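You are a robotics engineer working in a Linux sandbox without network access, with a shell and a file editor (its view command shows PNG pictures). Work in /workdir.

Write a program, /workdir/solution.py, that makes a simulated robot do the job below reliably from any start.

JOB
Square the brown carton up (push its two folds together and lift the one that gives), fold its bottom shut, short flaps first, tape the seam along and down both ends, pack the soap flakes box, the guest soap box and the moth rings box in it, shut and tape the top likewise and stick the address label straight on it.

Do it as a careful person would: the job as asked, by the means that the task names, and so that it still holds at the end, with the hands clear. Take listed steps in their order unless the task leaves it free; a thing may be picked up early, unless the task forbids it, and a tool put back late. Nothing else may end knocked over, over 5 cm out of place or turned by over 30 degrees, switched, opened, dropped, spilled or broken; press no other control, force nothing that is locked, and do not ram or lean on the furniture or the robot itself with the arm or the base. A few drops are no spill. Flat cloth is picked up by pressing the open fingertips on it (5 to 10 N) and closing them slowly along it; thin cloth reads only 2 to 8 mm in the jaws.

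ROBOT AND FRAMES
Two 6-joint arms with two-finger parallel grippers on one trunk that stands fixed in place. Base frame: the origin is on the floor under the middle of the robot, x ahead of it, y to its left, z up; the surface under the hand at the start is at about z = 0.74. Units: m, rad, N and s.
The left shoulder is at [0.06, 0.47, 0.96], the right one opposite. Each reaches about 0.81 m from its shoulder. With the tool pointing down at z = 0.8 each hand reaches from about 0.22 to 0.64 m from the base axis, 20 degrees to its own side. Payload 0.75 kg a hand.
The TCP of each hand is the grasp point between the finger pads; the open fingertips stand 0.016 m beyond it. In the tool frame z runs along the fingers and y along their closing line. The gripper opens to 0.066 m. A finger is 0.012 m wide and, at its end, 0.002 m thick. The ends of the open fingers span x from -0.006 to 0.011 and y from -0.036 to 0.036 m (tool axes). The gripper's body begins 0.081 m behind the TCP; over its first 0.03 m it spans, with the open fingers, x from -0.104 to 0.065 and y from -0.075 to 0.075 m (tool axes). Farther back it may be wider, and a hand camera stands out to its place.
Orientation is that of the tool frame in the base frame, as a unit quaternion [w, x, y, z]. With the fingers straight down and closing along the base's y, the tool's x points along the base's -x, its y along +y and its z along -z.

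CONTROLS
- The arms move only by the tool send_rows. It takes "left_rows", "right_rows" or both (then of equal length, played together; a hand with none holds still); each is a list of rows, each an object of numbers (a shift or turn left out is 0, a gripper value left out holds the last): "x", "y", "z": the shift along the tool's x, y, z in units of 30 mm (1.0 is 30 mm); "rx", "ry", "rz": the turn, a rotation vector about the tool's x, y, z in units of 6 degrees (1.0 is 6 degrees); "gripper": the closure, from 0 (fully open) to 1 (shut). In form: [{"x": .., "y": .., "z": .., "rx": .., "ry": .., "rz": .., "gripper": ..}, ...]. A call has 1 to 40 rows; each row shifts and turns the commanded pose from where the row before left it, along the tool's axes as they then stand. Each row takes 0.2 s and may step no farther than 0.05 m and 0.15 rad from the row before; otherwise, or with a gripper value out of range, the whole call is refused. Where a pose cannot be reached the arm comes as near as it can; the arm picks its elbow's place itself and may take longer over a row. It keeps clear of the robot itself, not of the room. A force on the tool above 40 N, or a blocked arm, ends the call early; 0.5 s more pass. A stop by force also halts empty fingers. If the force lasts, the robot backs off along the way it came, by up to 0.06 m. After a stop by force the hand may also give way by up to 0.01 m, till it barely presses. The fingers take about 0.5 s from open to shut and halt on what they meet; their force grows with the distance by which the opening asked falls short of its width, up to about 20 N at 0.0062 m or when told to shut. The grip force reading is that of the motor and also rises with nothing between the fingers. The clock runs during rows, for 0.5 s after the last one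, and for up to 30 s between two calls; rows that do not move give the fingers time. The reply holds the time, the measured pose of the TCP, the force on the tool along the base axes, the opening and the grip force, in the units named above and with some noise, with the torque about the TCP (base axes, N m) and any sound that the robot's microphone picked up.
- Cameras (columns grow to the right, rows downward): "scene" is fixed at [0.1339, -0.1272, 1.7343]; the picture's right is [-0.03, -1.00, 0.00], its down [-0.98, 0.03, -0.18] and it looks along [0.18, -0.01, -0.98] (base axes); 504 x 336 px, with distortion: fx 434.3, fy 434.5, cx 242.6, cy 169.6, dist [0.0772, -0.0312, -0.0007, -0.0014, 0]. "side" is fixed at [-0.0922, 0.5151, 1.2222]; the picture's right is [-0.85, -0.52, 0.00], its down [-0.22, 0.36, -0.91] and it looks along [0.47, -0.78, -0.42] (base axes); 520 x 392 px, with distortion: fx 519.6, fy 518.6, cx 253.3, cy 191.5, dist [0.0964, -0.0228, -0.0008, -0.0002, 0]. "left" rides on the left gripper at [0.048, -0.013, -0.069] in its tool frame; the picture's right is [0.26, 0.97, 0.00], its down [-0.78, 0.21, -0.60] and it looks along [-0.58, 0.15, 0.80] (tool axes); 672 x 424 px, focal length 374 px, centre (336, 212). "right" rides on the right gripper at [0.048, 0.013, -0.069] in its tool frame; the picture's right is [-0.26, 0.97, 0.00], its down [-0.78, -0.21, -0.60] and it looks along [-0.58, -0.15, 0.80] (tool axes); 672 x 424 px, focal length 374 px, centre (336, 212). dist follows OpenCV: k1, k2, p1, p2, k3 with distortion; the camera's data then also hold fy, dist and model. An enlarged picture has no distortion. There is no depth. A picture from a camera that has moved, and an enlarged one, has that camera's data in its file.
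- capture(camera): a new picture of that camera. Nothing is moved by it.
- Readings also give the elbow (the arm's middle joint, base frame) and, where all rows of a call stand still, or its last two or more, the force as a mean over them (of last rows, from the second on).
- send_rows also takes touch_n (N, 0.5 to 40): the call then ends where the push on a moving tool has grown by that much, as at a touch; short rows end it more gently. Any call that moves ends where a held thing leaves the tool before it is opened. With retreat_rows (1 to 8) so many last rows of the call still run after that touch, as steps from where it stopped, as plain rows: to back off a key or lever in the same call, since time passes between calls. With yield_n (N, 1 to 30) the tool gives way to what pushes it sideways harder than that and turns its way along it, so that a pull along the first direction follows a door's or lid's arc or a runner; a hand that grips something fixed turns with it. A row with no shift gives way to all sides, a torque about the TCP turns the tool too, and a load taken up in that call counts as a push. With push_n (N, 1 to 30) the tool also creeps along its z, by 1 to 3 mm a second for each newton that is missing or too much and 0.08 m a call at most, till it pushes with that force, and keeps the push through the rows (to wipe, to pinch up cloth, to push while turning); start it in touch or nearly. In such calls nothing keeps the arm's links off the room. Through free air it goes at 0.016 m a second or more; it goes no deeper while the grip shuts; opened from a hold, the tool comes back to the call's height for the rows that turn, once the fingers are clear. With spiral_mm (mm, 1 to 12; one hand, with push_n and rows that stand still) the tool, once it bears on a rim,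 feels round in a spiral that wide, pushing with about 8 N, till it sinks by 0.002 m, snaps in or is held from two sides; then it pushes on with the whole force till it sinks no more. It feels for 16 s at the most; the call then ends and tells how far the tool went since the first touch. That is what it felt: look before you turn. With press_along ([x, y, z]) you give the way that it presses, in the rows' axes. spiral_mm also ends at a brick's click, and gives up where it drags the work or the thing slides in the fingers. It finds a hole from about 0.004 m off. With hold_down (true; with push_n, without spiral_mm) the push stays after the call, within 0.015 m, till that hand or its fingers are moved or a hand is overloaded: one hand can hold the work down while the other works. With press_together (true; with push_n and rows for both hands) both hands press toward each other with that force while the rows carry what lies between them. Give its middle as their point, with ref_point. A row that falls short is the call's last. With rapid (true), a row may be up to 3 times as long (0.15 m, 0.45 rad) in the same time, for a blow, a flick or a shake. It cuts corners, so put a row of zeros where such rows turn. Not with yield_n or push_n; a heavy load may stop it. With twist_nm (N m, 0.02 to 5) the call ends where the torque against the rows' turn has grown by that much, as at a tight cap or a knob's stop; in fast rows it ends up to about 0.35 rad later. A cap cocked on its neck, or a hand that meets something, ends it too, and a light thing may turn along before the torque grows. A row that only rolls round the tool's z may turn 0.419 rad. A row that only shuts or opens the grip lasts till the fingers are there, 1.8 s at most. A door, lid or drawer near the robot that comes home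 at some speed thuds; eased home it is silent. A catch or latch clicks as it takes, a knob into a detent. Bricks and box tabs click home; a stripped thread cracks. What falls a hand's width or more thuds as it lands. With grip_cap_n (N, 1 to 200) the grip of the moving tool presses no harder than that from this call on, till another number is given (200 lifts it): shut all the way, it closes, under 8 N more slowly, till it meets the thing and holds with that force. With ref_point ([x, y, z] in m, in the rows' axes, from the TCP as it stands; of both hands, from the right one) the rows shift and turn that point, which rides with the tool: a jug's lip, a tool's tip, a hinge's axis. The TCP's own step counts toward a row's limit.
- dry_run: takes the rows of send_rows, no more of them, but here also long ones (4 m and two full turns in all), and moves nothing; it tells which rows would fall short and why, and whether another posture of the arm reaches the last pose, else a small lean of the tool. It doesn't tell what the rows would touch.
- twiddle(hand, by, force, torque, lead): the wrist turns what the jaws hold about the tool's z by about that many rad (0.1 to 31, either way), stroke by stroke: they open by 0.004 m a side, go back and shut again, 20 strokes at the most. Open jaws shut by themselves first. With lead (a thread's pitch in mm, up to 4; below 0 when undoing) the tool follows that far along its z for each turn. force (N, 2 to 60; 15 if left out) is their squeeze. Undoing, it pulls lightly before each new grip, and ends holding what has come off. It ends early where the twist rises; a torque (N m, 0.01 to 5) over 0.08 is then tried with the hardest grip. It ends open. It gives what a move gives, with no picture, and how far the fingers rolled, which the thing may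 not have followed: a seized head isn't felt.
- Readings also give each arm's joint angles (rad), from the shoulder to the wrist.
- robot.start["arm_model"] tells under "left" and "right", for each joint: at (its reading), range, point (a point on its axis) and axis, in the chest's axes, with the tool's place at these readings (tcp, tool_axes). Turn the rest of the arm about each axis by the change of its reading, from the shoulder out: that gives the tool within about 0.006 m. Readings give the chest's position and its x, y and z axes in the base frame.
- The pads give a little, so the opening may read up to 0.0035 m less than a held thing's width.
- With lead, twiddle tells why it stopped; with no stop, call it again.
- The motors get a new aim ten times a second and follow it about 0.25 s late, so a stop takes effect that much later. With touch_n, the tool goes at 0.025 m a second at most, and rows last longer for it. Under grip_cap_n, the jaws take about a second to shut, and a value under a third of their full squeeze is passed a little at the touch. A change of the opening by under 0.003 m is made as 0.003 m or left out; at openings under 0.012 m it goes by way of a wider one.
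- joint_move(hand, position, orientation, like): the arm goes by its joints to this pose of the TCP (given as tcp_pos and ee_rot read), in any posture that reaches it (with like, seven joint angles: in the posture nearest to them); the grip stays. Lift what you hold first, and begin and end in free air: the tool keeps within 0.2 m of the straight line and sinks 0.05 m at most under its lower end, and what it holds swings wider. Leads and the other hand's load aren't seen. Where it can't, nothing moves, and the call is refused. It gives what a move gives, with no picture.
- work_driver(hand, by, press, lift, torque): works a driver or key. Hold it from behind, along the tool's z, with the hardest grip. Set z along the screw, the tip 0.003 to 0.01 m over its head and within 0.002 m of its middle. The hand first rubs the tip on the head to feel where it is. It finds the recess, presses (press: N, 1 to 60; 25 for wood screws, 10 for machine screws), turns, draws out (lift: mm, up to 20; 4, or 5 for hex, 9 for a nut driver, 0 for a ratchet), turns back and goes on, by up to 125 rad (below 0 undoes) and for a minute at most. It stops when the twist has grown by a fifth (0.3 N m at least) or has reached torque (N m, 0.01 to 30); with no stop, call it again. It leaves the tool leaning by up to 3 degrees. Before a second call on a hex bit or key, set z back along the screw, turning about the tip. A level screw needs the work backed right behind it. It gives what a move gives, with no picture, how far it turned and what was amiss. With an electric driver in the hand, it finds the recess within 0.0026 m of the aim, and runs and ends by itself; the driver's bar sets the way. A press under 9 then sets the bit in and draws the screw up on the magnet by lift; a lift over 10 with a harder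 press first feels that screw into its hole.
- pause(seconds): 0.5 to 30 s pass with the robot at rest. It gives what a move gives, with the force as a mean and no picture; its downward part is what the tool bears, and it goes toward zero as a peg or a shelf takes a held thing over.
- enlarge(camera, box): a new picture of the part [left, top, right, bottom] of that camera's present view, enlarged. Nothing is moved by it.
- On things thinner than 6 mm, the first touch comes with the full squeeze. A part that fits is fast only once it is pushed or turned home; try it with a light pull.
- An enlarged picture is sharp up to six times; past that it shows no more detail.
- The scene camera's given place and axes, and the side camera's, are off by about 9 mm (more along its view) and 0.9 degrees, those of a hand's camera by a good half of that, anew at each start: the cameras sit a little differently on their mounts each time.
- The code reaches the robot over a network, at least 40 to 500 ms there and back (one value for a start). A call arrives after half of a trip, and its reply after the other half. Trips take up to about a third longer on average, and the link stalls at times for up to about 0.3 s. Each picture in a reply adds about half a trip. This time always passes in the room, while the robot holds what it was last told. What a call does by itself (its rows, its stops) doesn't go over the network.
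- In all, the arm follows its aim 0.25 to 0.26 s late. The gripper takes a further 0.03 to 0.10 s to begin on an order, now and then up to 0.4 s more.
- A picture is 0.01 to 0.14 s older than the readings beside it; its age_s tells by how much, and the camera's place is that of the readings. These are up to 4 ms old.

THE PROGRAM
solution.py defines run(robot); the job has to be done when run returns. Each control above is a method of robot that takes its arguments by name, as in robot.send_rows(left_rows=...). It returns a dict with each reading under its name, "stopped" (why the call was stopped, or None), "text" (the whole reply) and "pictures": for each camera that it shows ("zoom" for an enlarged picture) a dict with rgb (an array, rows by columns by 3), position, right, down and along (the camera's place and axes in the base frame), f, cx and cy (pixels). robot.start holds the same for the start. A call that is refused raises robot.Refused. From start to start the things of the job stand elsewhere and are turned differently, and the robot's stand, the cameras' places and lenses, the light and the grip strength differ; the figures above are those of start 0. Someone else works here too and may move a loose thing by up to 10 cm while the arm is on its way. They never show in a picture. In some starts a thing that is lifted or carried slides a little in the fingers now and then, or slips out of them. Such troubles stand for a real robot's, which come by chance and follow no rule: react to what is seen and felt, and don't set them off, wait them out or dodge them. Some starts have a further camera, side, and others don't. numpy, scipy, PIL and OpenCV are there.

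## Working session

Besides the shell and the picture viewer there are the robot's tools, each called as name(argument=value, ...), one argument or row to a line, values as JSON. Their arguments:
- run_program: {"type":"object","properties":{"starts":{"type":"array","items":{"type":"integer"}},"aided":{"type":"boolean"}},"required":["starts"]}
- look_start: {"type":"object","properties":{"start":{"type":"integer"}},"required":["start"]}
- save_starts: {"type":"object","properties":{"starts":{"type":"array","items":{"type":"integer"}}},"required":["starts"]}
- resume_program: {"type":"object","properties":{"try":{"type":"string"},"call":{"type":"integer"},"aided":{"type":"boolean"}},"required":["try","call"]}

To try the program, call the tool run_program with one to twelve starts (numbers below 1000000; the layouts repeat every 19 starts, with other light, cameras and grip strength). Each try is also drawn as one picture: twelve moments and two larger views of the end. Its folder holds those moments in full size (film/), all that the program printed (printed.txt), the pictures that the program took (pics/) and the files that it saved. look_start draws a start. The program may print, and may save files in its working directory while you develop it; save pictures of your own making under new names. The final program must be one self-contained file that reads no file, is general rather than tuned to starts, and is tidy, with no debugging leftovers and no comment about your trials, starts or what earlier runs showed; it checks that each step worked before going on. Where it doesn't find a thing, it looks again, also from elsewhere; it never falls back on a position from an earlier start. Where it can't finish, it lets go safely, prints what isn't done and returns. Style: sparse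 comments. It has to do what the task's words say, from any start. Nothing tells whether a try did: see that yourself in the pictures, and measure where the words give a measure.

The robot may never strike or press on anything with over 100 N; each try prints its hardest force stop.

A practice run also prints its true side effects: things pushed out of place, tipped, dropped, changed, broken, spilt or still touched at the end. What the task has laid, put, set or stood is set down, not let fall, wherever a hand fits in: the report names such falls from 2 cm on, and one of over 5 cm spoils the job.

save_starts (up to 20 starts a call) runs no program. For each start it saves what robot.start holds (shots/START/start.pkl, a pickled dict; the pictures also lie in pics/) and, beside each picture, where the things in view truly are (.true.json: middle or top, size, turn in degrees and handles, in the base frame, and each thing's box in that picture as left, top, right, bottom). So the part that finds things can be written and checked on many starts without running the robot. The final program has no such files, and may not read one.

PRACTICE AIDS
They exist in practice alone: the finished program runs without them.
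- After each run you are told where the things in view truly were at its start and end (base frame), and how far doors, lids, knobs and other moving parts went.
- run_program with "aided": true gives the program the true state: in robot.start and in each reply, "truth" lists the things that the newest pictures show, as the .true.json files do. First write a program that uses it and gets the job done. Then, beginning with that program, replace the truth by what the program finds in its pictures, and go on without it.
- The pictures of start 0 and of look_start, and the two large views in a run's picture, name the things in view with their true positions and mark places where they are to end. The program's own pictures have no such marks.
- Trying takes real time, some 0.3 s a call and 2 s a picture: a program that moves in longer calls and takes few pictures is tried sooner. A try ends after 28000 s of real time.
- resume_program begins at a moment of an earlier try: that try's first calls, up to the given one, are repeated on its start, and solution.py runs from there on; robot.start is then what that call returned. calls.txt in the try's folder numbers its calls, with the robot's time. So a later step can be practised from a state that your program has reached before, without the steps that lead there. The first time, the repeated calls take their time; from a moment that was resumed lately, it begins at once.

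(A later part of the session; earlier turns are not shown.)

run_program(
  starts=[131,132,133,134,135,136,137,138,139,143],
  aided=true,
)

```text
start 131: the program ran to its end; ended at 1462 s after 811 calls; force stops 0; side effects: none; picture: runs/116_start131/film.png
truly, at the start (base frame, m): brown carton middle [0.341, -0.102, 0.742], turned -102.0 degrees; soap flakes box middle [0.35, 0.148, 0.77], turned -5.0 degrees; brown carton inside top [0.299, -0.094, 0.818], turned -102.0 degrees; guest soap box middle [0.362, 0.255, 0.76], turned -18.0 degrees; moth rings box middle [0.226, 0.187, 0.771], turned -10.0 degrees; address label middle [0.471, 0.153, 0.815], turned -75.0 degrees; brown carton left wall middle [0.347, -0.073, 0.748], turned to 2.0 degrees (shut 90.0, open 0.0); brown carton left bottom flap middle [0.266, -0.056, 0.748], turned to 0.0 degrees (shut 90.0, open 0.0); brown carton left top flap middle [0.428, -0.089, 0.748], turned to 0.0 degrees (shut 90.0, open 0.0); brown carton front bottom flap middle [0.256, -0.085, 0.742], turned to 0.0 degrees (shut 90.0, open 0.0); brown carton front top flap middle [0.425, -0.119, 0.742], turned to 0.0 degrees (shut 90.0, open 0.0); brown carton back wall middle [0.311, -0.249, 0.751], turned to 178.0 degrees (shut 90.0, open 0.0); label feeder middle [0.496, 0.159, 0.777], turned -75.0 degrees; brown carton back bottom flap middle [0.226, -0.232, 0.751], turned to 0.0 degrees (shut 90.0, open 0.0); brown carton back top flap middle [0.395, -0.266, 0.751], turned to 0.0 degrees (shut 90.0, open 0.0); brown carton right wall middle [0.305, -0.279, 0.744], turned to 2.0 degrees (shut 90.0, open 0.0)
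truly, at the end (base frame, m): brown carton middle [0.432, -0.149, 0.79], turned -91.0 degrees; soap flakes box middle [0.366, -0.188, 0.777], turned 89.0 degrees; brown carton inside top [0.355, -0.148, 0.748], turned -91.0 degrees; guest soap box middle [0.326, -0.109, 0.767], turned -91.0 degrees; moth rings box middle [0.394, -0.112, 0.778], turned -91.0 degrees; address label middle [0.326, -0.142, 0.84], turned 179.0 degrees; red tape gun middle [0.383, -0.513, 0.769], turned -25.0 degrees
truly, parts that move: brown carton left wall turns from 90 (shut) to 0 (open) degrees: 2 at the start, 2 to 97.9 on the way, 89.5 at the end; brown carton left bottom flap turns from 90 (shut) to 0 (open) degrees: 0 at the start, 0 to 93.1 on the way, 89.7 at the end; brown carton left top flap turns from 90 (shut) to 0 (open) degrees: 0 at the start, -55.3 to 90 on the way, 89.9 at the end; brown carton front bottom flap turns from 90 (shut) to 0 (open) degrees: 0 at the start, -4.3 to 90.4 on the way, 90 at the end; brown carton front top flap turns from 90 (shut) to 0 (open) degrees: 0 at the start, -48 to 90.3 on the way, 90.2 at the end; brown carton back wall turns from 90 (shut) to 0 (open) degrees: 178 at the start, 82.1 to 178 on the way, 90.5 at the end; brown carton back bottom flap turns from 90 (shut) to 0 (open) degrees: 0 at the start, -1.4 to 90.3 on the way, 90 at the end; brown carton back top flap turns from 90 (shut) to 0 (open) degrees: 0 at the start, -44.9 to 90.3 on the way, 90.2 at the end
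171 to stop_fold Try 1 of 6: no room for the left hand to work.
finished | call 811 real 1942 MB 386

start 132: the program ran to its end; ended at 1997 s after 942 calls; force stops 0; side effects: none; picture: runs/116_start132/film.png
truly, at the start (base frame, m): brown carton middle [0.48, -0.065, 0.742], turned -92.0 degrees; soap flakes box middle [0.417, 0.106, 0.77], turned -117.0 degrees; brown carton inside top [0.438, -0.064, 0.818], turned -92.0 degrees; guest soap box middle [0.398, 0.25, 0.76], turned -125.0 degrees; moth rings box middle [0.307, 0.131, 0.771], turned -99.0 degrees; address label middle [0.562, 0.177, 0.815], turned -95.0 degrees; brown carton front bottom flap middle [0.394, -0.063, 0.742], turned to 0.0 degrees (shut 90.0, open 0.0); brown carton left bottom flap middle [0.399, -0.033, 0.748], turned to 0.0 degrees (shut 90.0, open 0.0); brown carton back bottom flap middle [0.389, -0.212, 0.751], turned to 0.0 degrees (shut 90.0, open 0.0); label feeder middle [0.588, 0.175, 0.777], turned -95.0 degrees; brown carton left wall middle [0.481, -0.035, 0.748], turned to 2.0 degrees (shut 90.0, open 0.0); brown carton back wall middle [0.475, -0.215, 0.751], turned to 178.0 degrees (shut 90.0, open 0.0); brown carton left top flap middle [0.564, -0.038, 0.748], turned to 0.0 degrees (shut 90.0, open 0.0); brown carton front top flap middle [0.567, -0.068, 0.742], turned to 0.0 degrees (shut 90.0, open 0.0); brown carton back top flap middle [0.562, -0.218, 0.751], turned to 0.0 degrees (shut 90.0, open 0.0)
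truly, at the end (base frame, m): brown carton middle [0.426, -0.158, 0.79], turned -90.0 degrees; soap flakes box middle [0.361, -0.195, 0.777], turned -89.0 degrees; brown carton inside top [0.349, -0.157, 0.748], turned -90.0 degrees; guest soap box middle [0.319, -0.12, 0.767], turned -89.0 degrees; moth rings box middle [0.388, -0.122, 0.778], turned 90.0 degrees; address label middle [0.317, -0.15, 0.84], turned 180.0 degrees; red tape gun middle [0.435, -0.484, 0.769], turned 0.0 degrees
truly, parts that move: brown carton front bottom flap turns from 90 (shut) to 0 (open) degrees: 0 at the start, -4.8 to 90.4 on the way, 90 at the end; brown carton left bottom flap turns from 90 (shut) to 0 (open) degrees: 0 at the start, 0 to 94.7 on the way, 89.7 at the end; brown carton back bottom flap turns from 90 (shut) to 0 (open) degrees: 0 at the start, -4.5 to 90.3 on the way, 90 at the end; brown carton left wall turns from 90 (shut) to 0 (open) degrees: 2 at the start, 2 to 91.5 on the way, 89.3 at the end; brown carton back wall turns from 90 (shut) to 0 (open) degrees: 178 at the start, 88.5 to 178 on the way, 90.7 at the end; brown carton left top flap turns from 90 (shut) to 0 (open) degrees: 0 at the start, -55.2 to 92.2 on the way, 89.9 at the end; brown carton front top flap turns from 90 (shut) to 0 (open) degrees: 0 at the start, -48.7 to 90.3 on the way, 90.2 at the end; brown carton back top flap turns from 90 (shut) to 0 (open) degrees: 0 at the start, -47.1 to 90.4 on the way, 90.2 at the end
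159 park_box.near Try 1 of 6: the moth rings box has moved.
762 take_gun.near Try 1 of 6: the tape gun is not to be seen.
finished | call 942 real 2399 MB 476

start 133: the program ran to its end; ended at 1887 s after 980 calls; force stops 0; side effects: none; picture: runs/116_start133/film.png
truly, at the start (base frame, m): brown carton middle [0.344, -0.189, 0.742], turned -103.0 degrees; soap flakes box middle [0.309, 0.015, 0.77], turned 15.0 degrees; brown carton inside top [0.303, -0.18, 0.818], turned -103.0 degrees; guest soap box middle [0.327, 0.127, 0.76], turned -74.0 degrees; moth rings box middle [0.227, 0.054, 0.771], turned -115.0 degrees; address label middle [0.468, 0.078, 0.815], turned -112.0 degrees; label feeder middle [0.492, 0.068, 0.777], turned -112.0 degrees; brown carton back wall middle [0.31, -0.335, 0.751], turned to 178.0 degrees (shut 90.0, open 0.0); brown carton back bottom flap middle [0.226, -0.316, 0.751], turned to 0.0 degrees (shut 90.0, open 0.0); brown carton back top flap middle [0.394, -0.355, 0.751], turned to 0.0 degrees (shut 90.0, open 0.0); brown carton left wall middle [0.351, -0.16, 0.748], turned to 2.0 degrees (shut 90.0, open 0.0); brown carton left bottom flap middle [0.271, -0.141, 0.748], turned to 0.0 degrees (shut 90.0, open 0.0); brown carton front bottom flap middle [0.26, -0.17, 0.742], turned to 0.0 degrees (shut 90.0, open 0.0); brown carton front top flap middle [0.428, -0.209, 0.742], turned to 0.0 degrees (shut 90.0, open 0.0); brown carton left top flap middle [0.431, -0.179, 0.748], turned to 0.0 degrees (shut 90.0, open 0.0); carton leaflet middle [0.615, -0.26, 0.873], turned -97.0 degrees
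truly, at the end (base frame, m): brown carton middle [0.423, -0.136, 0.79], turned -90.0 degrees; soap flakes box middle [0.356, -0.183, 0.777], turned -90.0 degrees; moth rings box middle [0.389, -0.111, 0.777], turned -92.0 degrees; address label middle [0.468, 0.078, 0.815], turned -112.0 degrees; red tape gun middle [0.366, -0.306, 0.824], turned -99.0 degrees
truly, parts that move: brown carton back wall turns from 90 (shut) to 0 (open) degrees: 178 at the start, 88.2 to 178 on the way, 90.5 at the end; brown carton back bottom flap turns from 90 (shut) to 0 (open) degrees: 0 at the start, -3.6 to 90.3 on the way, 90 at the end; brown carton back top flap turns from 90 (shut) to 0 (open) degrees: 0 at the start, -45.1 to 90.5 on the way, 51.5 at the end; brown carton left wall turns from 90 (shut) to 0 (open) degrees: 2 at the start, 2 to 91.8 on the way, 89.5 at the end; brown carton left bottom flap turns from 90 (shut) to 0 (open) degrees: 0 at the start, 0 to 91 on the way, 89.7 at the end; brown carton front bottom flap turns from 90 (shut) to 0 (open) degrees: 0 at the start, -6.8 to 90.3 on the way, 90 at the end; brown carton front top flap turns from 90 (shut) to 0 (open) degrees: 0 at the start, -47.6 to 89.4 on the way, 51.3 at the end; brown carton left top flap turns from 90 (shut) to 0 (open) degrees: 0 at the start, -52.5 to 94.3 on the way, 87.4 at the end
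514 pack_box.around Try 1 of 6: the guest soap box is not in the hand.
745 hold_end.away Try 1 of 6: the tape does not hold the flaps.
760 to show_gun Try 2 of 6: the right hand was stopped on its way.
816 to watch Try 3 of 6: the tape gun is lost.
869 to watch Try 4 of 6: the tape gun is lost.
922 to watch Try 5 of 6: the tape gun is lost.
975 to watch Try 6 of 6: the tape gun is lost.
12 tape the top: Trouble('every try failed') | call 980 real 2355 MB 389

start 134: the program ran to its end; ended at 1580 s after 796 calls; force stops 0; side effects: none; picture: runs/116_start134/film.png
truly, at the start (base frame, m): brown carton middle [0.424, -0.168, 0.742], turned -107.0 degrees; soap flakes box middle [0.466, 0.095, 0.77], turned -91.0 degrees; brown carton inside top [0.384, -0.156, 0.818], turned -107.0 degrees; guest soap box middle [0.436, 0.196, 0.76], turned -29.0 degrees; moth rings box middle [0.283, 0.086, 0.771], turned -85.0 degrees; address label middle [0.601, 0.123, 0.815], turned -106.0 degrees; brown carton front bottom flap middle [0.342, -0.143, 0.742], turned to 0.0 degrees (shut 90.0, open 0.0); brown carton left wall middle [0.433, -0.139, 0.748], turned to 2.0 degrees (shut 90.0, open 0.0); brown carton left bottom flap middle [0.354, -0.115, 0.748], turned to 0.0 degrees (shut 90.0, open 0.0); brown carton back wall middle [0.381, -0.312, 0.751], turned to 178.0 degrees (shut 90.0, open 0.0); brown carton back bottom flap middle [0.298, -0.287, 0.751], turned to 0.0 degrees (shut 90.0, open 0.0); brown carton right bottom flap middle [0.293, -0.317, 0.744], turned to -0.0 degrees (shut 90.0, open 0.0); brown carton left top flap middle [0.512, -0.163, 0.748], turned to 0.0 degrees (shut 90.0, open 0.0); brown carton front top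 flap middle [0.507, -0.193, 0.742], turned to 0.0 degrees (shut 90.0, open 0.0); label feeder middle [0.626, 0.116, 0.777], turned -106.0 degrees; brown carton back top flap middle [0.464, -0.337, 0.751], turned to 0.0 degrees (shut 90.0, open 0.0)
truly, at the end (base frame, m): brown carton middle [0.436, -0.148, 0.79], turned -91.0 degrees; soap flakes box middle [0.373, -0.191, 0.777], turned 89.0 degrees; brown carton inside top [0.359, -0.147, 0.748], turned -91.0 degrees; guest soap box middle [0.333, -0.112, 0.767], turned -92.0 degrees; moth rings box middle [0.405, -0.115, 0.778], turned 179.0 degrees; address label middle [0.331, -0.147, 0.84], turned 179.0 degrees
truly, parts that move: brown carton front bottom flap turns from 90 (shut) to 0 (open) degrees: 0 at the start, -2.8 to 90.4 on the way, 90 at the end; brown carton left wall turns from 90 (shut) to 0 (open) degrees: 2 at the start, 2 to 92.4 on the way, 89.1 at the end; brown carton left bottom flap turns from 90 (shut) to 0 (open) degrees: 0 at the start, 0 to 94.4 on the way, 89.7 at the end; brown carton back wall turns from 90 (shut) to 0 (open) degrees: 178 at the start, 87.6 to 178 on the way, 90.9 at the end; brown carton back bottom flap turns from 90 (shut) to 0 (open) degrees: 0 at the start, -1 to 90.3 on the way, 90 at the end; brown carton right bottom flap turns from 90 (shut) to 0 (open) degrees: -0 at the start, -0 to 94.4 on the way, 89.7 at the end; brown carton left top flap turns from 90 (shut) to 0 (open) degrees: 0 at the start, -55.6 to 94.6 on the way, 89.9 at the end; brown carton front top flap turns from 90 (shut) to 0 (open) degrees: 0 at the start, -49.1 to 90.2 on the way, 90.1 at the end
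finished | call 796 real 1959 MB 396

start 135: the program ran to its end; ended at 1470 s after 857 calls; force stops 0; side effects: none; picture: runs/116_start135/film.png
truly, at the start (base frame, m): brown carton middle [0.39, -0.159, 0.742], turned -85.0 degrees; soap flakes box middle [0.399, 0.102, 0.77], turned -42.0 degrees; brown carton inside top [0.348, -0.162, 0.818], turned -85.0 degrees; guest soap box middle [0.362, 0.256, 0.76], turned 177.0 degrees; moth rings box middle [0.247, 0.169, 0.771], turned -84.0 degrees; address label middle [0.54, 0.149, 0.815], turned -90.0 degrees; label feeder middle [0.566, 0.149, 0.777], turned -90.0 degrees; brown carton left bottom flap middle [0.306, -0.136, 0.748], turned to 0.0 degrees (shut 90.0, open 0.0); brown carton front bottom flap middle [0.304, -0.166, 0.742], turned to 0.0 degrees (shut 90.0, open 0.0); brown carton left wall middle [0.388, -0.129, 0.748], turned to 2.0 degrees (shut 90.0, open 0.0); brown carton back bottom flap middle [0.316, -0.315, 0.751], turned to 0.0 degrees (shut 90.0, open 0.0); brown carton left top flap middle [0.47, -0.122, 0.748], turned to 0.0 degrees (shut 90.0, open 0.0); brown carton front top flap middle [0.476, -0.152, 0.742], turned to 0.0 degrees (shut 90.0, open 0.0); brown carton back wall middle [0.402, -0.308, 0.751], turned to 178.0 degrees (shut 90.0, open 0.0); brown carton right bottom flap middle [0.322, -0.345, 0.744], turned to -0.0 degrees (shut 90.0, open 0.0); brown carton right wall middle [0.405, -0.339, 0.744], turned to 2.0 degrees (shut 90.0, open 0.0)
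truly, at the end (base frame, m): brown carton middle [0.428, -0.159, 0.79], turned -94.0 degrees; soap flakes box middle [0.365, -0.194, 0.777], turned -94.0 degrees; brown carton inside top [0.352, -0.154, 0.748], turned -94.0 degrees; guest soap box middle [0.327, -0.117, 0.767], turned 85.0 degrees; moth rings box middle [0.396, -0.124, 0.778], turned -5.0 degrees; address label middle [0.32, -0.146, 0.84], turned 175.0 degrees; red tape gun middle [0.445, -0.479, 0.769], turned -13.0 degrees
truly, parts that move: brown carton left bottom flap turns from 90 (shut) to 0 (open) degrees: 0 at the start, 0 to 93.7 on the way, 89.7 at the end; brown carton front bottom flap turns from 90 (shut) to 0 (open) degrees: 0 at the start, -5.5 to 90.4 on the way, 90 at the end; brown carton left wall turns from 90 (shut) to 0 (open) degrees: 2 at the start, 2 to 91.7 on the way, 89.5 at the end; brown carton back bottom flap turns from 90 (shut) to 0 (open) degrees: 0 at the start, -4.6 to 90.3 on the way, 90 at the end; brown carton left top flap turns from 90 (shut) to 0 (open) degrees: 0 at the start, -54.7 to 91.6 on the way, 89.9 at the end; brown carton front top flap turns from 90 (shut) to 0 (open) degrees: 0 at the start, -47.9 to 90.3 on the way, 90.2 at the end; brown carton back wall turns from 90 (shut) to 0 (open) degrees: 178 at the start, 88.3 to 178 on the way, 90.5 at the end; brown carton right bottom flap turns from 90 (shut) to 0 (open) degrees: -0 at the start, -0 to 94 on the way, 89.7 at the end
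492 pack_box.near Try 1 of 6: the soap flakes box has moved.
finished | call 857 real 1849 MB 397

start 136: the program ran to its end; ended at 1391 s after 772 calls; force stops 0; side effects: none; picture: runs/116_start136/film.png
truly, at the start (base frame, m): brown carton middle [0.313, -0.057, 0.742], turned -81.0 degrees; soap flakes box middle [0.317, 0.153, 0.77], turned -96.0 degrees; brown carton inside top [0.272, -0.063, 0.818], turned -81.0 degrees; guest soap box middle [0.281, 0.281, 0.76], turned 80.0 degrees; moth rings box middle [0.222, 0.181, 0.771], turned -79.0 degrees; address label middle [0.473, 0.24, 0.815], turned -116.0 degrees; brown carton left wall middle [0.309, -0.027, 0.748], turned to 2.0 degrees (shut 90.0, open 0.0); brown carton left top flap middle [0.39, -0.014, 0.748], turned to 0.0 degrees (shut 90.0, open 0.0); brown carton front top flap middle [0.399, -0.044, 0.742], turned to 0.0 degrees (shut 90.0, open 0.0); brown carton left bottom flap middle [0.227, -0.04, 0.748], turned to 0.0 degrees (shut 90.0, open 0.0); brown carton front bottom flap middle [0.228, -0.07, 0.742], turned to 0.0 degrees (shut 90.0, open 0.0); brown carton back wall middle [0.336, -0.205, 0.751], turned to 178.0 degrees (shut 90.0, open 0.0); brown carton back top flap middle [0.422, -0.192, 0.751], turned to 0.0 degrees (shut 90.0, open 0.0); brown carton back bottom flap middle [0.251, -0.218, 0.751], turned to 0.0 degrees (shut 90.0, open 0.0); carton leaflet middle [0.617, -0.09, 0.873], turned -90.0 degrees; label feeder middle [0.496, 0.229, 0.777], turned -116.0 degrees
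truly, at the end (base frame, m): brown carton middle [0.427, -0.158, 0.79], turned -92.0 degrees; soap flakes box middle [0.361, -0.197, 0.777], turned 88.0 degrees; brown carton inside top [0.351, -0.155, 0.748], turned -92.0 degrees; guest soap box middle [0.324, -0.119, 0.767], turned 88.0 degrees; moth rings box middle [0.393, -0.122, 0.778], turned 179.0 degrees; address label middle [0.318, -0.146, 0.84], turned 177.0 degrees
truly, parts that move: brown carton left wall turns from 90 (shut) to 0 (open) degrees: 2 at the start, 2 to 91.9 on the way, 89.6 at the end; brown carton left top flap turns from 90 (shut) to 0 (open) degrees: 0 at the start, -55.8 to 90.2 on the way, 89.9 at the end; brown carton front top flap turns from 90 (shut) to 0 (open) degrees: 0 at the start, -49.6 to 90.3 on the way, 90.1 at the end; brown carton left bottom flap turns from 90 (shut) to 0 (open) degrees: 0 at the start, 0 to 92.4 on the way, 89.7 at the end; brown carton front bottom flap turns from 90 (shut) to 0 (open) degrees: 0 at the start, -3.2 to 90.4 on the way, 90 at the end; brown carton back wall turns from 90 (shut) to 0 (open) degrees: 178 at the start, 88.1 to 178 on the way, 90.4 at the end; brown carton back top flap turns from 90 (shut) to 0 (open) degrees: 0 at the start, -45.4 to 90.3 on the way, 90.2 at the end; brown carton back bottom flap turns from 90 (shut) to 0 (open) degrees: 0 at the start, -1.1 to 90.3 on the way, 90 at the end
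finished | call 772 real 1879 MB 384

start 137: the program ran to its end; ended at 1566 s after 842 calls; force stops 0; side effects: none; picture: runs/116_start137/film.png
truly, at the start (base frame, m): brown carton middle [0.353, -0.085, 0.742], turned -85.0 degrees; soap flakes box middle [0.371, 0.09, 0.77], turned -86.0 degrees; brown carton inside top [0.311, -0.089, 0.818], turned -85.0 degrees; guest soap box middle [0.417, 0.191, 0.76], turned -77.0 degrees; moth rings box middle [0.271, 0.124, 0.771], turned -96.0 degrees; address label middle [0.531, 0.133, 0.815], turned -102.0 degrees; brown carton back wall middle [0.367, -0.234, 0.751], turned to 178.0 degrees (shut 90.0, open 0.0); brown carton back bottom flap middle [0.281, -0.242, 0.751], turned to 0.0 degrees (shut 90.0, open 0.0); brown carton left wall middle [0.35, -0.055, 0.748], turned to 2.0 degrees (shut 90.0, open 0.0); brown carton front bottom flap middle [0.267, -0.093, 0.742], turned to 0.0 degrees (shut 90.0, open 0.0); brown carton left bottom flap middle [0.268, -0.063, 0.748], turned to 0.0 degrees (shut 90.0, open 0.0); brown carton right wall middle [0.369, -0.265, 0.744], turned to 2.0 degrees (shut 90.0, open 0.0); brown carton right bottom flap middle [0.287, -0.272, 0.744], turned to -0.0 degrees (shut 90.0, open 0.0); brown carton back top flap middle [0.453, -0.227, 0.751], turned to 0.0 degrees (shut 90.0, open 0.0); brown carton left top flap middle [0.433, -0.048, 0.748], turned to 0.0 degrees (shut 90.0, open 0.0); brown carton front top flap middle [0.439, -0.077, 0.742], turned to 0.0 degrees (shut 90.0, open 0.0)
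truly, at the end (base frame, m): brown carton middle [0.438, -0.153, 0.79], turned -91.0 degrees; soap flakes box middle [0.374, -0.194, 0.777], turned -90.0 degrees; brown carton inside top [0.361, -0.152, 0.748], turned -91.0 degrees; guest soap box middle [0.332, -0.118, 0.767], turned -90.0 degrees; moth rings box middle [0.401, -0.12, 0.778], turned 90.0 degrees; address label middle [0.332, -0.146, 0.84], turned 179.0 degrees
truly, parts that move: brown carton back wall turns from 90 (shut) to 0 (open) degrees: 178 at the start, 88.1 to 178 on the way, 90.6 at the end; brown carton back bottom flap turns from 90 (shut) to 0 (open) degrees: 0 at the start, -0.5 to 90.3 on the way, 90 at the end; brown carton left wall turns from 90 (shut) to 0 (open) degrees: 2 at the start, 2 to 91.9 on the way, 89.4 at the end; brown carton front bottom flap turns from 90 (shut) to 0 (open) degrees: 0 at the start, -3 to 90.4 on the way, 90 at the end; brown carton left bottom flap turns from 90 (shut) to 0 (open) degrees: 0 at the start, 0 to 94.4 on the way, 89.7 at the end; brown carton right wall turns from 90 (shut) to 0 (open) degrees: 2 at the start, 2 to 91.9 on the way, 89.4 at the end; brown carton right bottom flap turns from 90 (shut) to 0 (open) degrees: -0 at the start, -0 to 95.1 on the way, 89.7 at the end; brown carton back top flap turns from 90 (shut) to 0 (open) degrees: 0 at the start, -45.4 to 90.3 on the way, 90.2 at the end
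138 park_box.near Try 1 of 6: the guest soap box has moved.
finished | call 842 real 1964 MB 395

start 138: the program ran to its end; ended at 1625 s after 781 calls; force stops 0; side effects: none; picture: runs/116_start138/film.png
truly, at the start (base frame, m): brown carton middle [0.295, -0.076, 0.742], turned -76.0 degrees; soap flakes box middle [0.325, 0.109, 0.77], turned 108.0 degrees; brown carton inside top [0.254, -0.087, 0.818], turned -76.0 degrees; guest soap box middle [0.329, 0.199, 0.76], turned -111.0 degrees; moth rings box middle [0.229, 0.177, 0.771], turned -105.0 degrees; address label middle [0.487, 0.167, 0.815], turned -85.0 degrees; brown carton left wall middle [0.287, -0.047, 0.748], turned to 2.0 degrees (shut 90.0, open 0.0); brown carton left top flap middle [0.367, -0.027, 0.748], turned to 0.0 degrees (shut 90.0, open 0.0); brown carton front top flap middle [0.379, -0.055, 0.742], turned to 0.0 degrees (shut 90.0, open 0.0); brown carton back wall middle [0.331, -0.222, 0.751], turned to 178.0 degrees (shut 90.0, open 0.0); brown carton back top flap middle [0.415, -0.201, 0.751], turned to 0.0 degrees (shut 90.0, open 0.0); brown carton left bottom flap middle [0.208, -0.067, 0.748], turned to 0.0 degrees (shut 90.0, open 0.0); brown carton front bottom flap middle [0.211, -0.097, 0.742], turned to 0.0 degrees (shut 90.0, open 0.0); carton leaflet middle [0.584, -0.128, 0.873], turned -89.0 degrees; brown carton back bottom flap middle [0.248, -0.243, 0.751], turned to 0.0 degrees (shut 90.0, open 0.0); label feeder middle [0.513, 0.17, 0.777], turned -85.0 degrees
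truly, at the end (base frame, m): brown carton middle [0.434, -0.155, 0.79], turned -91.0 degrees; soap flakes box middle [0.369, -0.196, 0.777], turned 89.0 degrees; brown carton inside top [0.357, -0.154, 0.748], turned -91.0 degrees; guest soap box middle [0.33, -0.118, 0.767], turned -90.0 degrees; moth rings box middle [0.402, -0.121, 0.778], turned 180.0 degrees; address label middle [0.329, -0.151, 0.84], turned 180.0 degrees; red tape gun middle [0.446, -0.485, 0.769], turned 3.0 degrees
truly, parts that move: brown carton left wall turns from 90 (shut) to 0 (open) degrees: 2 at the start, 2 to 92.3 on the way, 89.5 at the end; brown carton left top flap turns from 90 (shut) to 0 (open) degrees: 0 at the start, -53.4 to 90 on the way, 89.9 at the end; brown carton front top flap turns from 90 (shut) to 0 (open) degrees: 0 at the start, -46.7 to 90.3 on the way, 90.2 at the end; brown carton back wall turns from 90 (shut) to 0 (open) degrees: 178 at the start, 87.7 to 178 on the way, 90.5 at the end; brown carton back top flap turns from 90 (shut) to 0 (open) degrees: 0 at the start, -42.7 to 90.3 on the way, 90.2 at the end; brown carton left bottom flap turns from 90 (shut) to 0 (open) degrees: 0 at the start, 0 to 90 on the way, 89.7 at the end; brown carton front bottom flap turns from 90 (shut) to 0 (open) degrees: 0 at the start, -7.9 to 90.3 on the way, 90 at the end; brown carton back bottom flap turns from 90 (shut) to 0 (open) degrees: 0 at the start, -9.6 to 90.3 on the way, 90 at the end
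finished | call 781 real 2069 MB 395

start 139: the program ran to its end; ended at 1722 s after 793 calls; force stops 0; side effects: none; picture: runs/116_start139/film.png
truly, at the start (base frame, m): brown carton middle [0.375, -0.055, 0.742], turned -94.0 degrees; soap flakes box middle [0.381, 0.119, 0.77], turned -148.0 degrees; brown carton inside top [0.333, -0.052, 0.818], turned -94.0 degrees; guest soap box middle [0.365, 0.24, 0.76], turned 172.0 degrees; moth rings box middle [0.243, 0.166, 0.771], turned -102.0 degrees; address label middle [0.513, 0.166, 0.815], turned -86.0 degrees; brown carton left wall middle [0.377, -0.025, 0.748], turned to 2.0 degrees (shut 90.0, open 0.0); brown carton left bottom flap middle [0.295, -0.02, 0.748], turned to 0.0 degrees (shut 90.0, open 0.0); brown carton front bottom flap middle [0.289, -0.049, 0.742], turned to 0.0 degrees (shut 90.0, open 0.0); brown carton left top flap middle [0.46, -0.031, 0.748], turned to 0.0 degrees (shut 90.0, open 0.0); brown carton back wall middle [0.366, -0.205, 0.751], turned to 178.0 degrees (shut 90.0, open 0.0); brown carton front top flap middle [0.462, -0.061, 0.742], turned to 0.0 degrees (shut 90.0, open 0.0); brown carton back bottom flap middle [0.279, -0.199, 0.751], turned to 0.0 degrees (shut 90.0, open 0.0); brown carton back top flap middle [0.452, -0.21, 0.751], turned to 0.0 degrees (shut 90.0, open 0.0); label feeder middle [0.538, 0.167, 0.777], turned -86.0 degrees; carton leaflet middle [0.684, -0.146, 0.873], turned -88.0 degrees
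truly, at the end (base frame, m): brown carton middle [0.428, -0.152, 0.79], turned -91.0 degrees; soap flakes box middle [0.362, -0.19, 0.777], turned 90.0 degrees; brown carton inside top [0.352, -0.151, 0.748], turned -91.0 degrees; guest soap box middle [0.324, -0.115, 0.767], turned -91.0 degrees; moth rings box middle [0.394, -0.119, 0.778], turned 179.0 degrees; address label middle [0.319, -0.144, 0.84], turned 179.0 degrees; red tape gun middle [0.386, -0.471, 0.769], turned 1.0 degrees
truly, parts that move: brown carton left wall turns from 90 (shut) to 0 (open) degrees: 2 at the start, 2 to 90.1 on the way, 89.5 at the end; brown carton left bottom flap turns from 90 (shut) to 0 (open) degrees: 0 at the start, 0 to 91.4 on the way, 89.7 at the end; brown carton front bottom flap turns from 90 (shut) to 0 (open) degrees: 0 at the start, -7.1 to 90.3 on the way, 90 at the end; brown carton left top flap turns from 90 (shut) to 0 (open) degrees: 0 at the start, -53.4 to 90.5 on the way, 89.9 at the end; brown carton back wall turns from 90 (shut) to 0 (open) degrees: 178 at the start, 90 to 178 on the way, 90.5 at the end; brown carton front top flap turns from 90 (shut) to 0 (open) degrees: 0 at the start, -48.2 to 90.3 on the way, 90.1 at the end; brown carton back bottom flap turns from 90 (shut) to 0 (open) degrees: 0 at the start, -6.5 to 90.3 on the way, 90 at the end; brown carton back top flap turns from 90 (shut) to 0 (open) degrees: 0 at the start, -44.8 to 90.3 on the way, 90.2 at the end
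finished | call 793 real 2100 MB 388

start 143: the program ran to its end; ended at 1643 s after 843 calls; force stops 0; side effects: none; picture: runs/116_start143/film.png
truly, at the start (base frame, m): brown carton middle [0.423, -0.125, 0.742], turned -118.0 degrees; soap flakes box middle [0.401, 0.093, 0.77], turned -168.0 degrees; brown carton inside top [0.386, -0.105, 0.818], turned -118.0 degrees; guest soap box middle [0.402, 0.199, 0.76], turned -47.0 degrees; moth rings box middle [0.302, 0.177, 0.771], turned 36.0 degrees; address label middle [0.517, 0.182, 0.815], turned -98.0 degrees; brown carton left bottom flap middle [0.364, -0.06, 0.748], turned to 0.0 degrees (shut 90.0, open 0.0); brown carton front bottom flap middle [0.347, -0.085, 0.742], turned to 0.0 degrees (shut 90.0, open 0.0); brown carton left wall middle [0.437, -0.098, 0.748], turned to 2.0 degrees (shut 90.0, open 0.0); brown carton back bottom flap middle [0.277, -0.217, 0.751], turned to 0.0 degrees (shut 90.0, open 0.0); brown carton back wall middle [0.354, -0.257, 0.751], turned to 178.0 degrees (shut 90.0, open 0.0); brown carton left top flap middle [0.51, -0.136, 0.748], turned to 0.0 degrees (shut 90.0, open 0.0); brown carton front top flap middle [0.5, -0.165, 0.742], turned to 0.0 degrees (shut 90.0, open 0.0); brown carton back top flap middle [0.43, -0.297, 0.751], turned to 0.0 degrees (shut 90.0, open 0.0); label feeder middle [0.543, 0.179, 0.777], turned -98.0 degrees; carton leaflet middle [0.686, -0.181, 0.873], turned -93.0 degrees
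truly, at the end (base frame, m): brown carton middle [0.43, -0.154, 0.79], turned -90.0 degrees; soap flakes box middle [0.365, -0.196, 0.777], turned -90.0 degrees; brown carton inside top [0.353, -0.154, 0.748], turned -90.0 degrees; guest soap box middle [0.325, -0.119, 0.767], turned -90.0 degrees; moth rings box middle [0.396, -0.121, 0.778], turned -89.0 degrees; address label middle [0.321, -0.15, 0.84], turned 180.0 degrees; red tape gun middle [0.389, -0.498, 0.769], turned -18.0 degrees
truly, parts that move: brown carton left bottom flap turns from 90 (shut) to 0 (open) degrees: 0 at the start, 0 to 93.8 on the way, 89.7 at the end; brown carton front bottom flap turns from 90 (shut) to 0 (open) degrees: 0 at the start, -2.6 to 90.4 on the way, 90 at the end; brown carton left wall turns from 90 (shut) to 0 (open) degrees: 2 at the start, 2 to 92.4 on the way, 89.2 at the end; brown carton back bottom flap turns from 90 (shut) to 0 (open) degrees: 0 at the start, -4.9 to 90.3 on the way, 90 at the end; brown carton back wall turns from 90 (shut) to 0 (open) degrees: 178 at the start, 87.6 to 178 on the way, 90.8 at the end; brown carton left top flap turns from 90 (shut) to 0 (open) degrees: 0 at the start, -55.4 to 90 on the way, 89.9 at the end; brown carton front top flap turns from 90 (shut) to 0 (open) degrees: 0 at the start, -49 to 90.3 on the way, 90.2 at the end; brown carton back top flap turns from 90 (shut) to 0 (open) degrees: 0 at the start, -46.1 to 90.3 on the way, 90.2 at the end
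574 to pinch_long Try 1 of 6: the left flap is not held down.
finished | call 843 real 2058 MB 397
```

```bash
cd /workdir && ls && ls keep runs | tail -30 && wc -l p/*.py && grep -v '^[0-9]*    ' runs/116_start133/log.txt | cut -c1-200 | awk '$1>=480' | head -150
```

```text
cal_dev.json
keep
p
pics
runs
shots
solution.py
src
start0
tools
view
106_start121
106_start122
106_start123
106_start124
106_start125
106_start126
106_start127
106_start128
106_start129
106_start130
107_start124
107_start126
108_start124
109_start98
110_start126
111_start98
112_start85
113_start85
114_start85
115_start85
116_start131
116_start132
116_start133
116_start134
116_start135
116_start136
116_start137
116_start138
116_start139
116_start143
   182 p/a_geometry.py
   107 p/b_kinematics.py
   280 p/c_arms.py
   233 p/d_cameras.py
   225 p/e_things.py
   178 p/f_fitting.py
   446 p/g_strokes.py
   188 p/h_planning.py
    97 p/i_survey.py
   200 p/k_job.py
   530 p/l_steps.py
    10 p/m_run.py
   106 p/x_dev.py
  2782 total
482 READY pack_box left {'side': 45} 15
485 LOOK#46 soap flakes box 448,296,0.2 -> 448,296,0.1 share 0.88 sl | T [0.437, 0.295, 0.77] 0.0 t0
489 LOOK#47 soap flakes box 448,296,0.1 -> 448,296,0.1 share 0.88 sl | T [0.437, 0.295, 0.77] 0.0 t0
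502 LOOK#48 soap flakes box 315,-58,-92.8 -> 313,-59,-92.8 share 0.82 s | T [0.301, -0.058, 0.777] -93.0 t0
502 STEP 9 pack the guest soap box clock 872 real 1145 MB 389
504 LOOK#49 carton 303,-18,-92.8 w90 n-21 r-25 f-22 l-25 -> 303,-20,-93.2 w90 n-22 r-25 f-21 l-24 share 0.88 s | T [0.369, -0.023, 0.79] -93.0 t90 w?/? F? R? B? L?
506 READY pack_box left {'side': 45} 15
508 LOOK#50 guest soap box 277,294,-90.9 -> 278,294,-89.9 share 0.78 l | T [0.267, 0.294, 0.76] -91.0 t0
511 LOOK#51 guest soap box 278,294,-89.9 -> 277,294,-90.7 share 0.79 l | T [0.267, 0.294, 0.76] -91.0 t0
514 STOP send_rows stopped in row 5 (left hand): the held thing left the tool; the commanded pose is now the measured one []
514 NOTE pack_box.around Try 1 of 6: the guest soap box is not in the hand.
529 READY watch left {'side': 0, 'steep': 48, 'flip': 1} 15
531 READY watch right {'side': 0, 'steep': 48, 'flip': -1} 15
543 LOOK#52 carton 303,-20,-93.2 w90 n-22 r-25 f-22 l-25 -> 303,-20,-93.2 w90 n-22 r-24 f-22 l-24 share 0.88 s | T [0.369, -0.023, 0.79] -93.0 t90 w90/? F-21 R? B-20 L-24
544 READY watch left {'side': 0, 'steep': 48, 'flip': 1} 15
545 READY watch right {'side': 0, 'steep': 48, 'flip': 1} 15
549 LOOK#53 carton 303,-20,-93.2 w90 n-22 r-24 f-22 l-24 -> 304,-19,-93.2 w90 n-22 r-25 f-22 l-25 share 0.91 slr | T [0.369, -0.023, 0.79] -93.0 t90 w90/90 F-21 R-25 B-20 L-24
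549 RECOVERED cart 304,-19,-93.2 w90 n-22 r-25 f-22 l-25 T [0.369, -0.023, 0.79] -93.0 t90 w90/90 F-21 R-25 B-20 L-24; labe 479,78,-111.8 T [0.492, 0.068, 0.777] -112.0 t0; tape 304,-606,-22.8 T -; gu
553 LOOK#54 carton 304,-19,-93.2 w90 n-22 r-25 f-22 l-25 -> 303,-18,-93.1 w90 n-22 r-25 f-22 l-24 share 0.90 slr | T [0.369, -0.023, 0.79] -93.0 t90 w90/90 F-21 R-25 B-20 L-24
554 READY pack_box left {'side': 45} 15
556 LOOK#55 guest soap box 274,297,-90.5 -> 274,295,-91.6 share 0.77 l | T [0.264, 0.296, 0.76] -91.0 t0
559 LOOK#56 guest soap box 274,295,-91.6 -> 274,295,-90.5 share 0.78 l | T [0.264, 0.296, 0.76] -91.0 t0
573 LOOK#57 guest soap box 278,20,-93.1 -> 279,19,-93.1 share 0.66 sr | T [0.268, 0.02, 0.767] -93.0 t0
573 STEP 10 pack the moth rings box clock 976 real 1248 MB 389
576 LOOK#58 carton 303,-18,-93.1 w90 n-22 r-25 f-22 l-24 -> 303,-18,-93.2 w91 n-22 r-25 f-21 l-24 share 0.90 sr | T [0.369, -0.023, 0.79] -93.0 t90 w?/90 F-21 R-25 B-20 L-24
578 READY pack_box left {'side': 45} 15
580 LOOK#59 moth rings box 451,391,-89.5 -> 451,391,-89.0 share 0.69 l | T [0.441, 0.39, 0.771] -89.0 t0
583 LOOK#60 moth rings box 451,391,-89.0 -> 451,391,-88.7 share 0.78 l | T [0.441, 0.39, 0.771] -89.0 t0
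597 LOOK#61 moth rings box 347,15,-93.2 -> 346,14,-92.9 share 0.57 sr | T [0.335, 0.014, 0.778] -93.0 t0
597 STEP 11 fold the top shut clock 1015 real 1287 MB 389
602 READY carry left {'twist': -18, 'tilt': 7, 'sign': -1} 15 carry right {'twist': -18, 'tilt': 7, 'sign': -1} 15
604 LOOK#62 carton 303,-18,-93.2 w91 n-22 r-25 f-21 l-24 -> 303,-20,-93.2 w90 n-22 r-25 f-21 l-24 share 0.86 s | T [0.369, -0.023, 0.79] -93.0 t90 w90/90 F-21 R-25 B-20 L-24
614 LOOK#63 carton 301,-20,-96.0 w91 n-22 r-25 f-21 l-24 -> 298,-20,-97.2 w90 n-21 r-24 f-21 l-25 share 0.87 s | T [0.363, -0.028, 0.79] -97.0 t90 w90/90 F-21 R-25 B-20 L-24
618 READY hold_short left {'sign': 1} 15 span_shorts right {} 15
622 LOOK#64 carton 298,-20,-97.2 w90 n-21 r-24 f-21 l-25 -> 298,-20,-96.8 w90 n-22 r-24 f-22 l-25 share 0.84 slr | T [0.363, -0.028, 0.79] -97.0 t90 w90/90 F-21 R-25 B-20 L-24
629 LOOK#65 carton 298,-20,-96.8 w90 n-22 r90 f-22 l90 -> 299,-19,-97.3 w89 n-21 r85 f-22 l88 share 0.82 slr | T [0.364, -0.029, 0.79] -98.0 t90 w90/90 F-21 R87 B-20 L88
635 READY pinch_long left {'sign': 1} 15
638 LOOK#66 carton 299,-19,-97.3 w89 n-21 r85 f-22 l88 -> 299,-18,-97.7 w90 n-21 r86 f-21 l87 share 0.80 sr | T [0.364, -0.028, 0.79] -98.0 t90 w90/90 F-21 R92 B-20 L92
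649 READY hold_long left {'sign': -1} 11
653 LOOK#67 carton 299,-18,-97.7 w90 n36 r86 f-21 l87 -> 298,-17,-97.5 w89 n38 r87 f-21 l85 share 0.87 slr | T [0.363, -0.027, 0.79] -98.0 t90 w90/90 F-21 R93 B39 L92
658 READY push_long right {'sign': 1} 15
662 LOOK#68 carton 298,-17,-97.5 w89 n90 r87 f-21 l85 -> 299,-19,-97.5 w90 n90 r87 f-21 l84 share 0.93 slr | T [0.363, -0.027, 0.79] -98.0 t90 w90/90 F-21 R90 B90 L90
669 LOOK#69 carton 299,-19,-97.5 w90 n50 r87 f45 l87 -> 297,-17,-97.4 w90 n50 r87 f44 l87 share 0.95 s | T [0.362, -0.027, 0.79] -98.0 t90 w90/90 F43 R87 B51 L87
670 READY watch left {'side': 0, 'steep': 48, 'flip': 1} 15
672 READY watch right {'side': 0, 'steep': 48, 'flip': 1} 15
676 LOOK#70 carton 297,-17,-97.4 w90 n50 r87 f44 l87 -> 297,-17,-97.5 w90 n50 r82 f43 l87 share 0.92 slr | T [0.362, -0.027, 0.79] -98.0 t90 w90/90 F43 R87 B51 L87
676 STEP 12 tape the top clock 1162 real 1477 MB 389
682 READY carry left {'twist': 36, 'tilt': 14, 'sign': -1} 6 carry right {'twist': -18, 'tilt': 7, 'sign': -1} 15
684 LOOK#71 carton 297,-17,-97.5 w90 n50 r82 f44 l87 -> 297,-17,-97.4 w90 n50 r85 f44 l87 share 0.95 s | T [0.362, -0.027, 0.79] -98.0 t90 w90/90 F43 R87 B51 L87
695 LOOK#72 carton 354,-156,-90.0 w90 n50 r82 f44 l87 -> 356,-157,-93.0 w89 n49 r78 f44 l86 share 0.96 s | T [0.421, -0.161, 0.79] -93.0 t90 w90/90 F43 R87 B50 L87
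698 READY take_gun right {} 12
701 LOOK#73 tape gun 304,-606,-22.8 -> 303,-605,-22.7 share 0.77 sr | T [0.378, -0.623, 0.769] -23.0 t0
705 LOOK#74 tape gun 303,-605,-22.7 -> 304,-605,-22.6 share 0.72 sr | T [0.378, -0.623, 0.769] -23.0 t0
710 READY show_gun right {} 15
715 GUN#75 -1.4,0.0,19.5 swing 6.4 share 0.46 | T (array([11., -1., 15.]), 5.0)
719 READY hold_end left {'sign': 1} 15
722 LOOK#76 carton 356,-157,-93.0 w89 n49 r78 f44 l86 -> 356,-154,-92.9 w90 n49 r78 f43 l88 share 0.96 sl | T [0.421, -0.161, 0.79] -93.0 t90 w90/? F43 R87 B50 L87
727 LOOK#77 carton 356,-154,-92.9 w90 n89 r90 f89 l90 -> 356,-156,-92.9 w90 n86 r90 f85 l90 share 0.93 sl | T [0.421, -0.161, 0.79] -93.0 t90 w90/? F86 R90 B88 L90
728 READY tape_right right {} 15
745 LOOK#78 carton 356,-156,-92.9 w90 n86 r90 f85 l90 -> 355,-155,-92.7 w91 n85 r90 f87 l90 share 0.77 slr | T [0.421, -0.159, 0.79] -93.0 t90 w90/? F51 R87 B52 L87
745 NOTE hold_end.away Try 1 of 6: the tape does not hold the flaps.
755 LOOK#79 carton 356,-157,-92.7 w90 n50 r84 f51 l90 -> 356,-155,-92.7 w90 n51 r78 f52 l89 share 0.96 s | T [0.421, -0.159, 0.79] -93.0 t90 w?/? F? R? B? L?
756 READY watch left {'side': 0, 'steep': 48, 'flip': 1} 15
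759 LOOK#80 carton 356,-155,-92.7 w90 n51 r78 f52 l89 -> 356,-156,-92.7 w90 n51 r77 f52 l94 share 0.95 sl | T [0.421, -0.159, 0.79] -93.0 t90 w90/? F51 R87 B52 L87
759 RECOVERED cart 356,-156,-92.7 w90 n51 r82 f52 l94 T [0.421, -0.159, 0.79] -93.0 t90 w90/? F51 R87 B52 L87; labe 479,78,-111.8 T [0.492, 0.068, 0.777] -112.0 t0; tape 304,-605,-22.6 T [0.341, -0.53
760 STOP send_rows stopped in row 6 (right hand): the held thing left the tool; the commanded pose is now the measured one []
760 READY show_gun right {} 15
760 NOTE to show_gun Try 2 of 6: the right hand was stopped on its way.
773 READY watch right {'side': 0, 'steep': 48, 'flip': 1} 15
784 READY watch left {'side': 0, 'steep': 48, 'flip': 1} 15
788 READY watch right {'side': 0, 'steep': 48, 'flip': 1} 15
799 READY watch left {'side': 0, 'steep': 48, 'flip': 1} 15
800 READY watch right {'side': 0, 'steep': 48, 'flip': -1} 15
804 READY watch left {'side': 0, 'steep': 48, 'flip': -1} 15
806 READY watch right {'side': 0, 'steep': 48, 'flip': 1} 15
816 SEEK tape gun 304,-605,-22.6  | T [0.366, -0.306, 0.824] -99.0 t90
816 NOTE to watch Try 3 of 6: the tape gun is lost.
826 READY watch right {'side': 0, 'steep': 48, 'flip': 1} 15
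837 READY watch left {'side': 0, 'steep': 48, 'flip': 1} 15
841 READY watch right {'side': 0, 'steep': 48, 'flip': 1} 15
852 READY watch left {'side': 0, 'steep': 48, 'flip': 1} 15
853 READY watch right {'side': 0, 'steep': 48, 'flip': -1} 15
857 READY watch left {'side': 0, 'steep': 48, 'flip': -1} 15
859 READY watch right {'side': 0, 'steep': 48, 'flip': 1} 15
869 SEEK tape gun 304,-605,-22.6  | T [0.366, -0.306, 0.824] -99.0 t90
869 NOTE to watch Try 4 of 6: the tape gun is lost.
879 READY watch right {'side': 0, 'steep': 48, 'flip': 1} 15
890 READY watch left {'side': 0, 'steep': 48, 'flip': 1} 15
894 READY watch right {'side': 0, 'steep': 48, 'flip': 1} 15
905 READY watch left {'side': 0, 'steep': 48, 'flip': 1} 15
906 READY watch right {'side': 0, 'steep': 48, 'flip': -1} 15
910 READY watch left {'side': 0, 'steep': 48, 'flip': -1} 15
912 READY watch right {'side': 0, 'steep': 48, 'flip': 1} 15
922 SEEK tape gun 304,-605,-22.6  | T [0.366, -0.306, 0.824] -99.0 t90
922 NOTE to watch Try 5 of 6: the tape gun is lost.
932 READY watch right {'side': 0, 'steep': 48, 'flip': 1} 15
943 READY watch left {'side': 0, 'steep': 48, 'flip': 1} 15
947 READY watch right {'side': 0, 'steep': 48, 'flip': 1} 15
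958 READY watch left {'side': 0, 'steep': 48, 'flip': 1} 15
959 READY watch right {'side': 0, 'steep': 48, 'flip': -1} 15
963 READY watch left {'side': 0, 'steep': 48, 'flip': -1} 15
965 READY watch right {'side': 0, 'steep': 48, 'flip': 1} 15
975 SEEK tape gun 304,-605,-22.6  | T [0.366, -0.306, 0.824] -99.0 t90
975 NOTE to watch Try 6 of 6: the tape gun is lost.
975 FAILED to watch Traceback (most recent call last):
  File "solution.py", line 2767, in run
  File "solution.py", line 2159, in attempt
<run_path>.Trouble: every try failed
```

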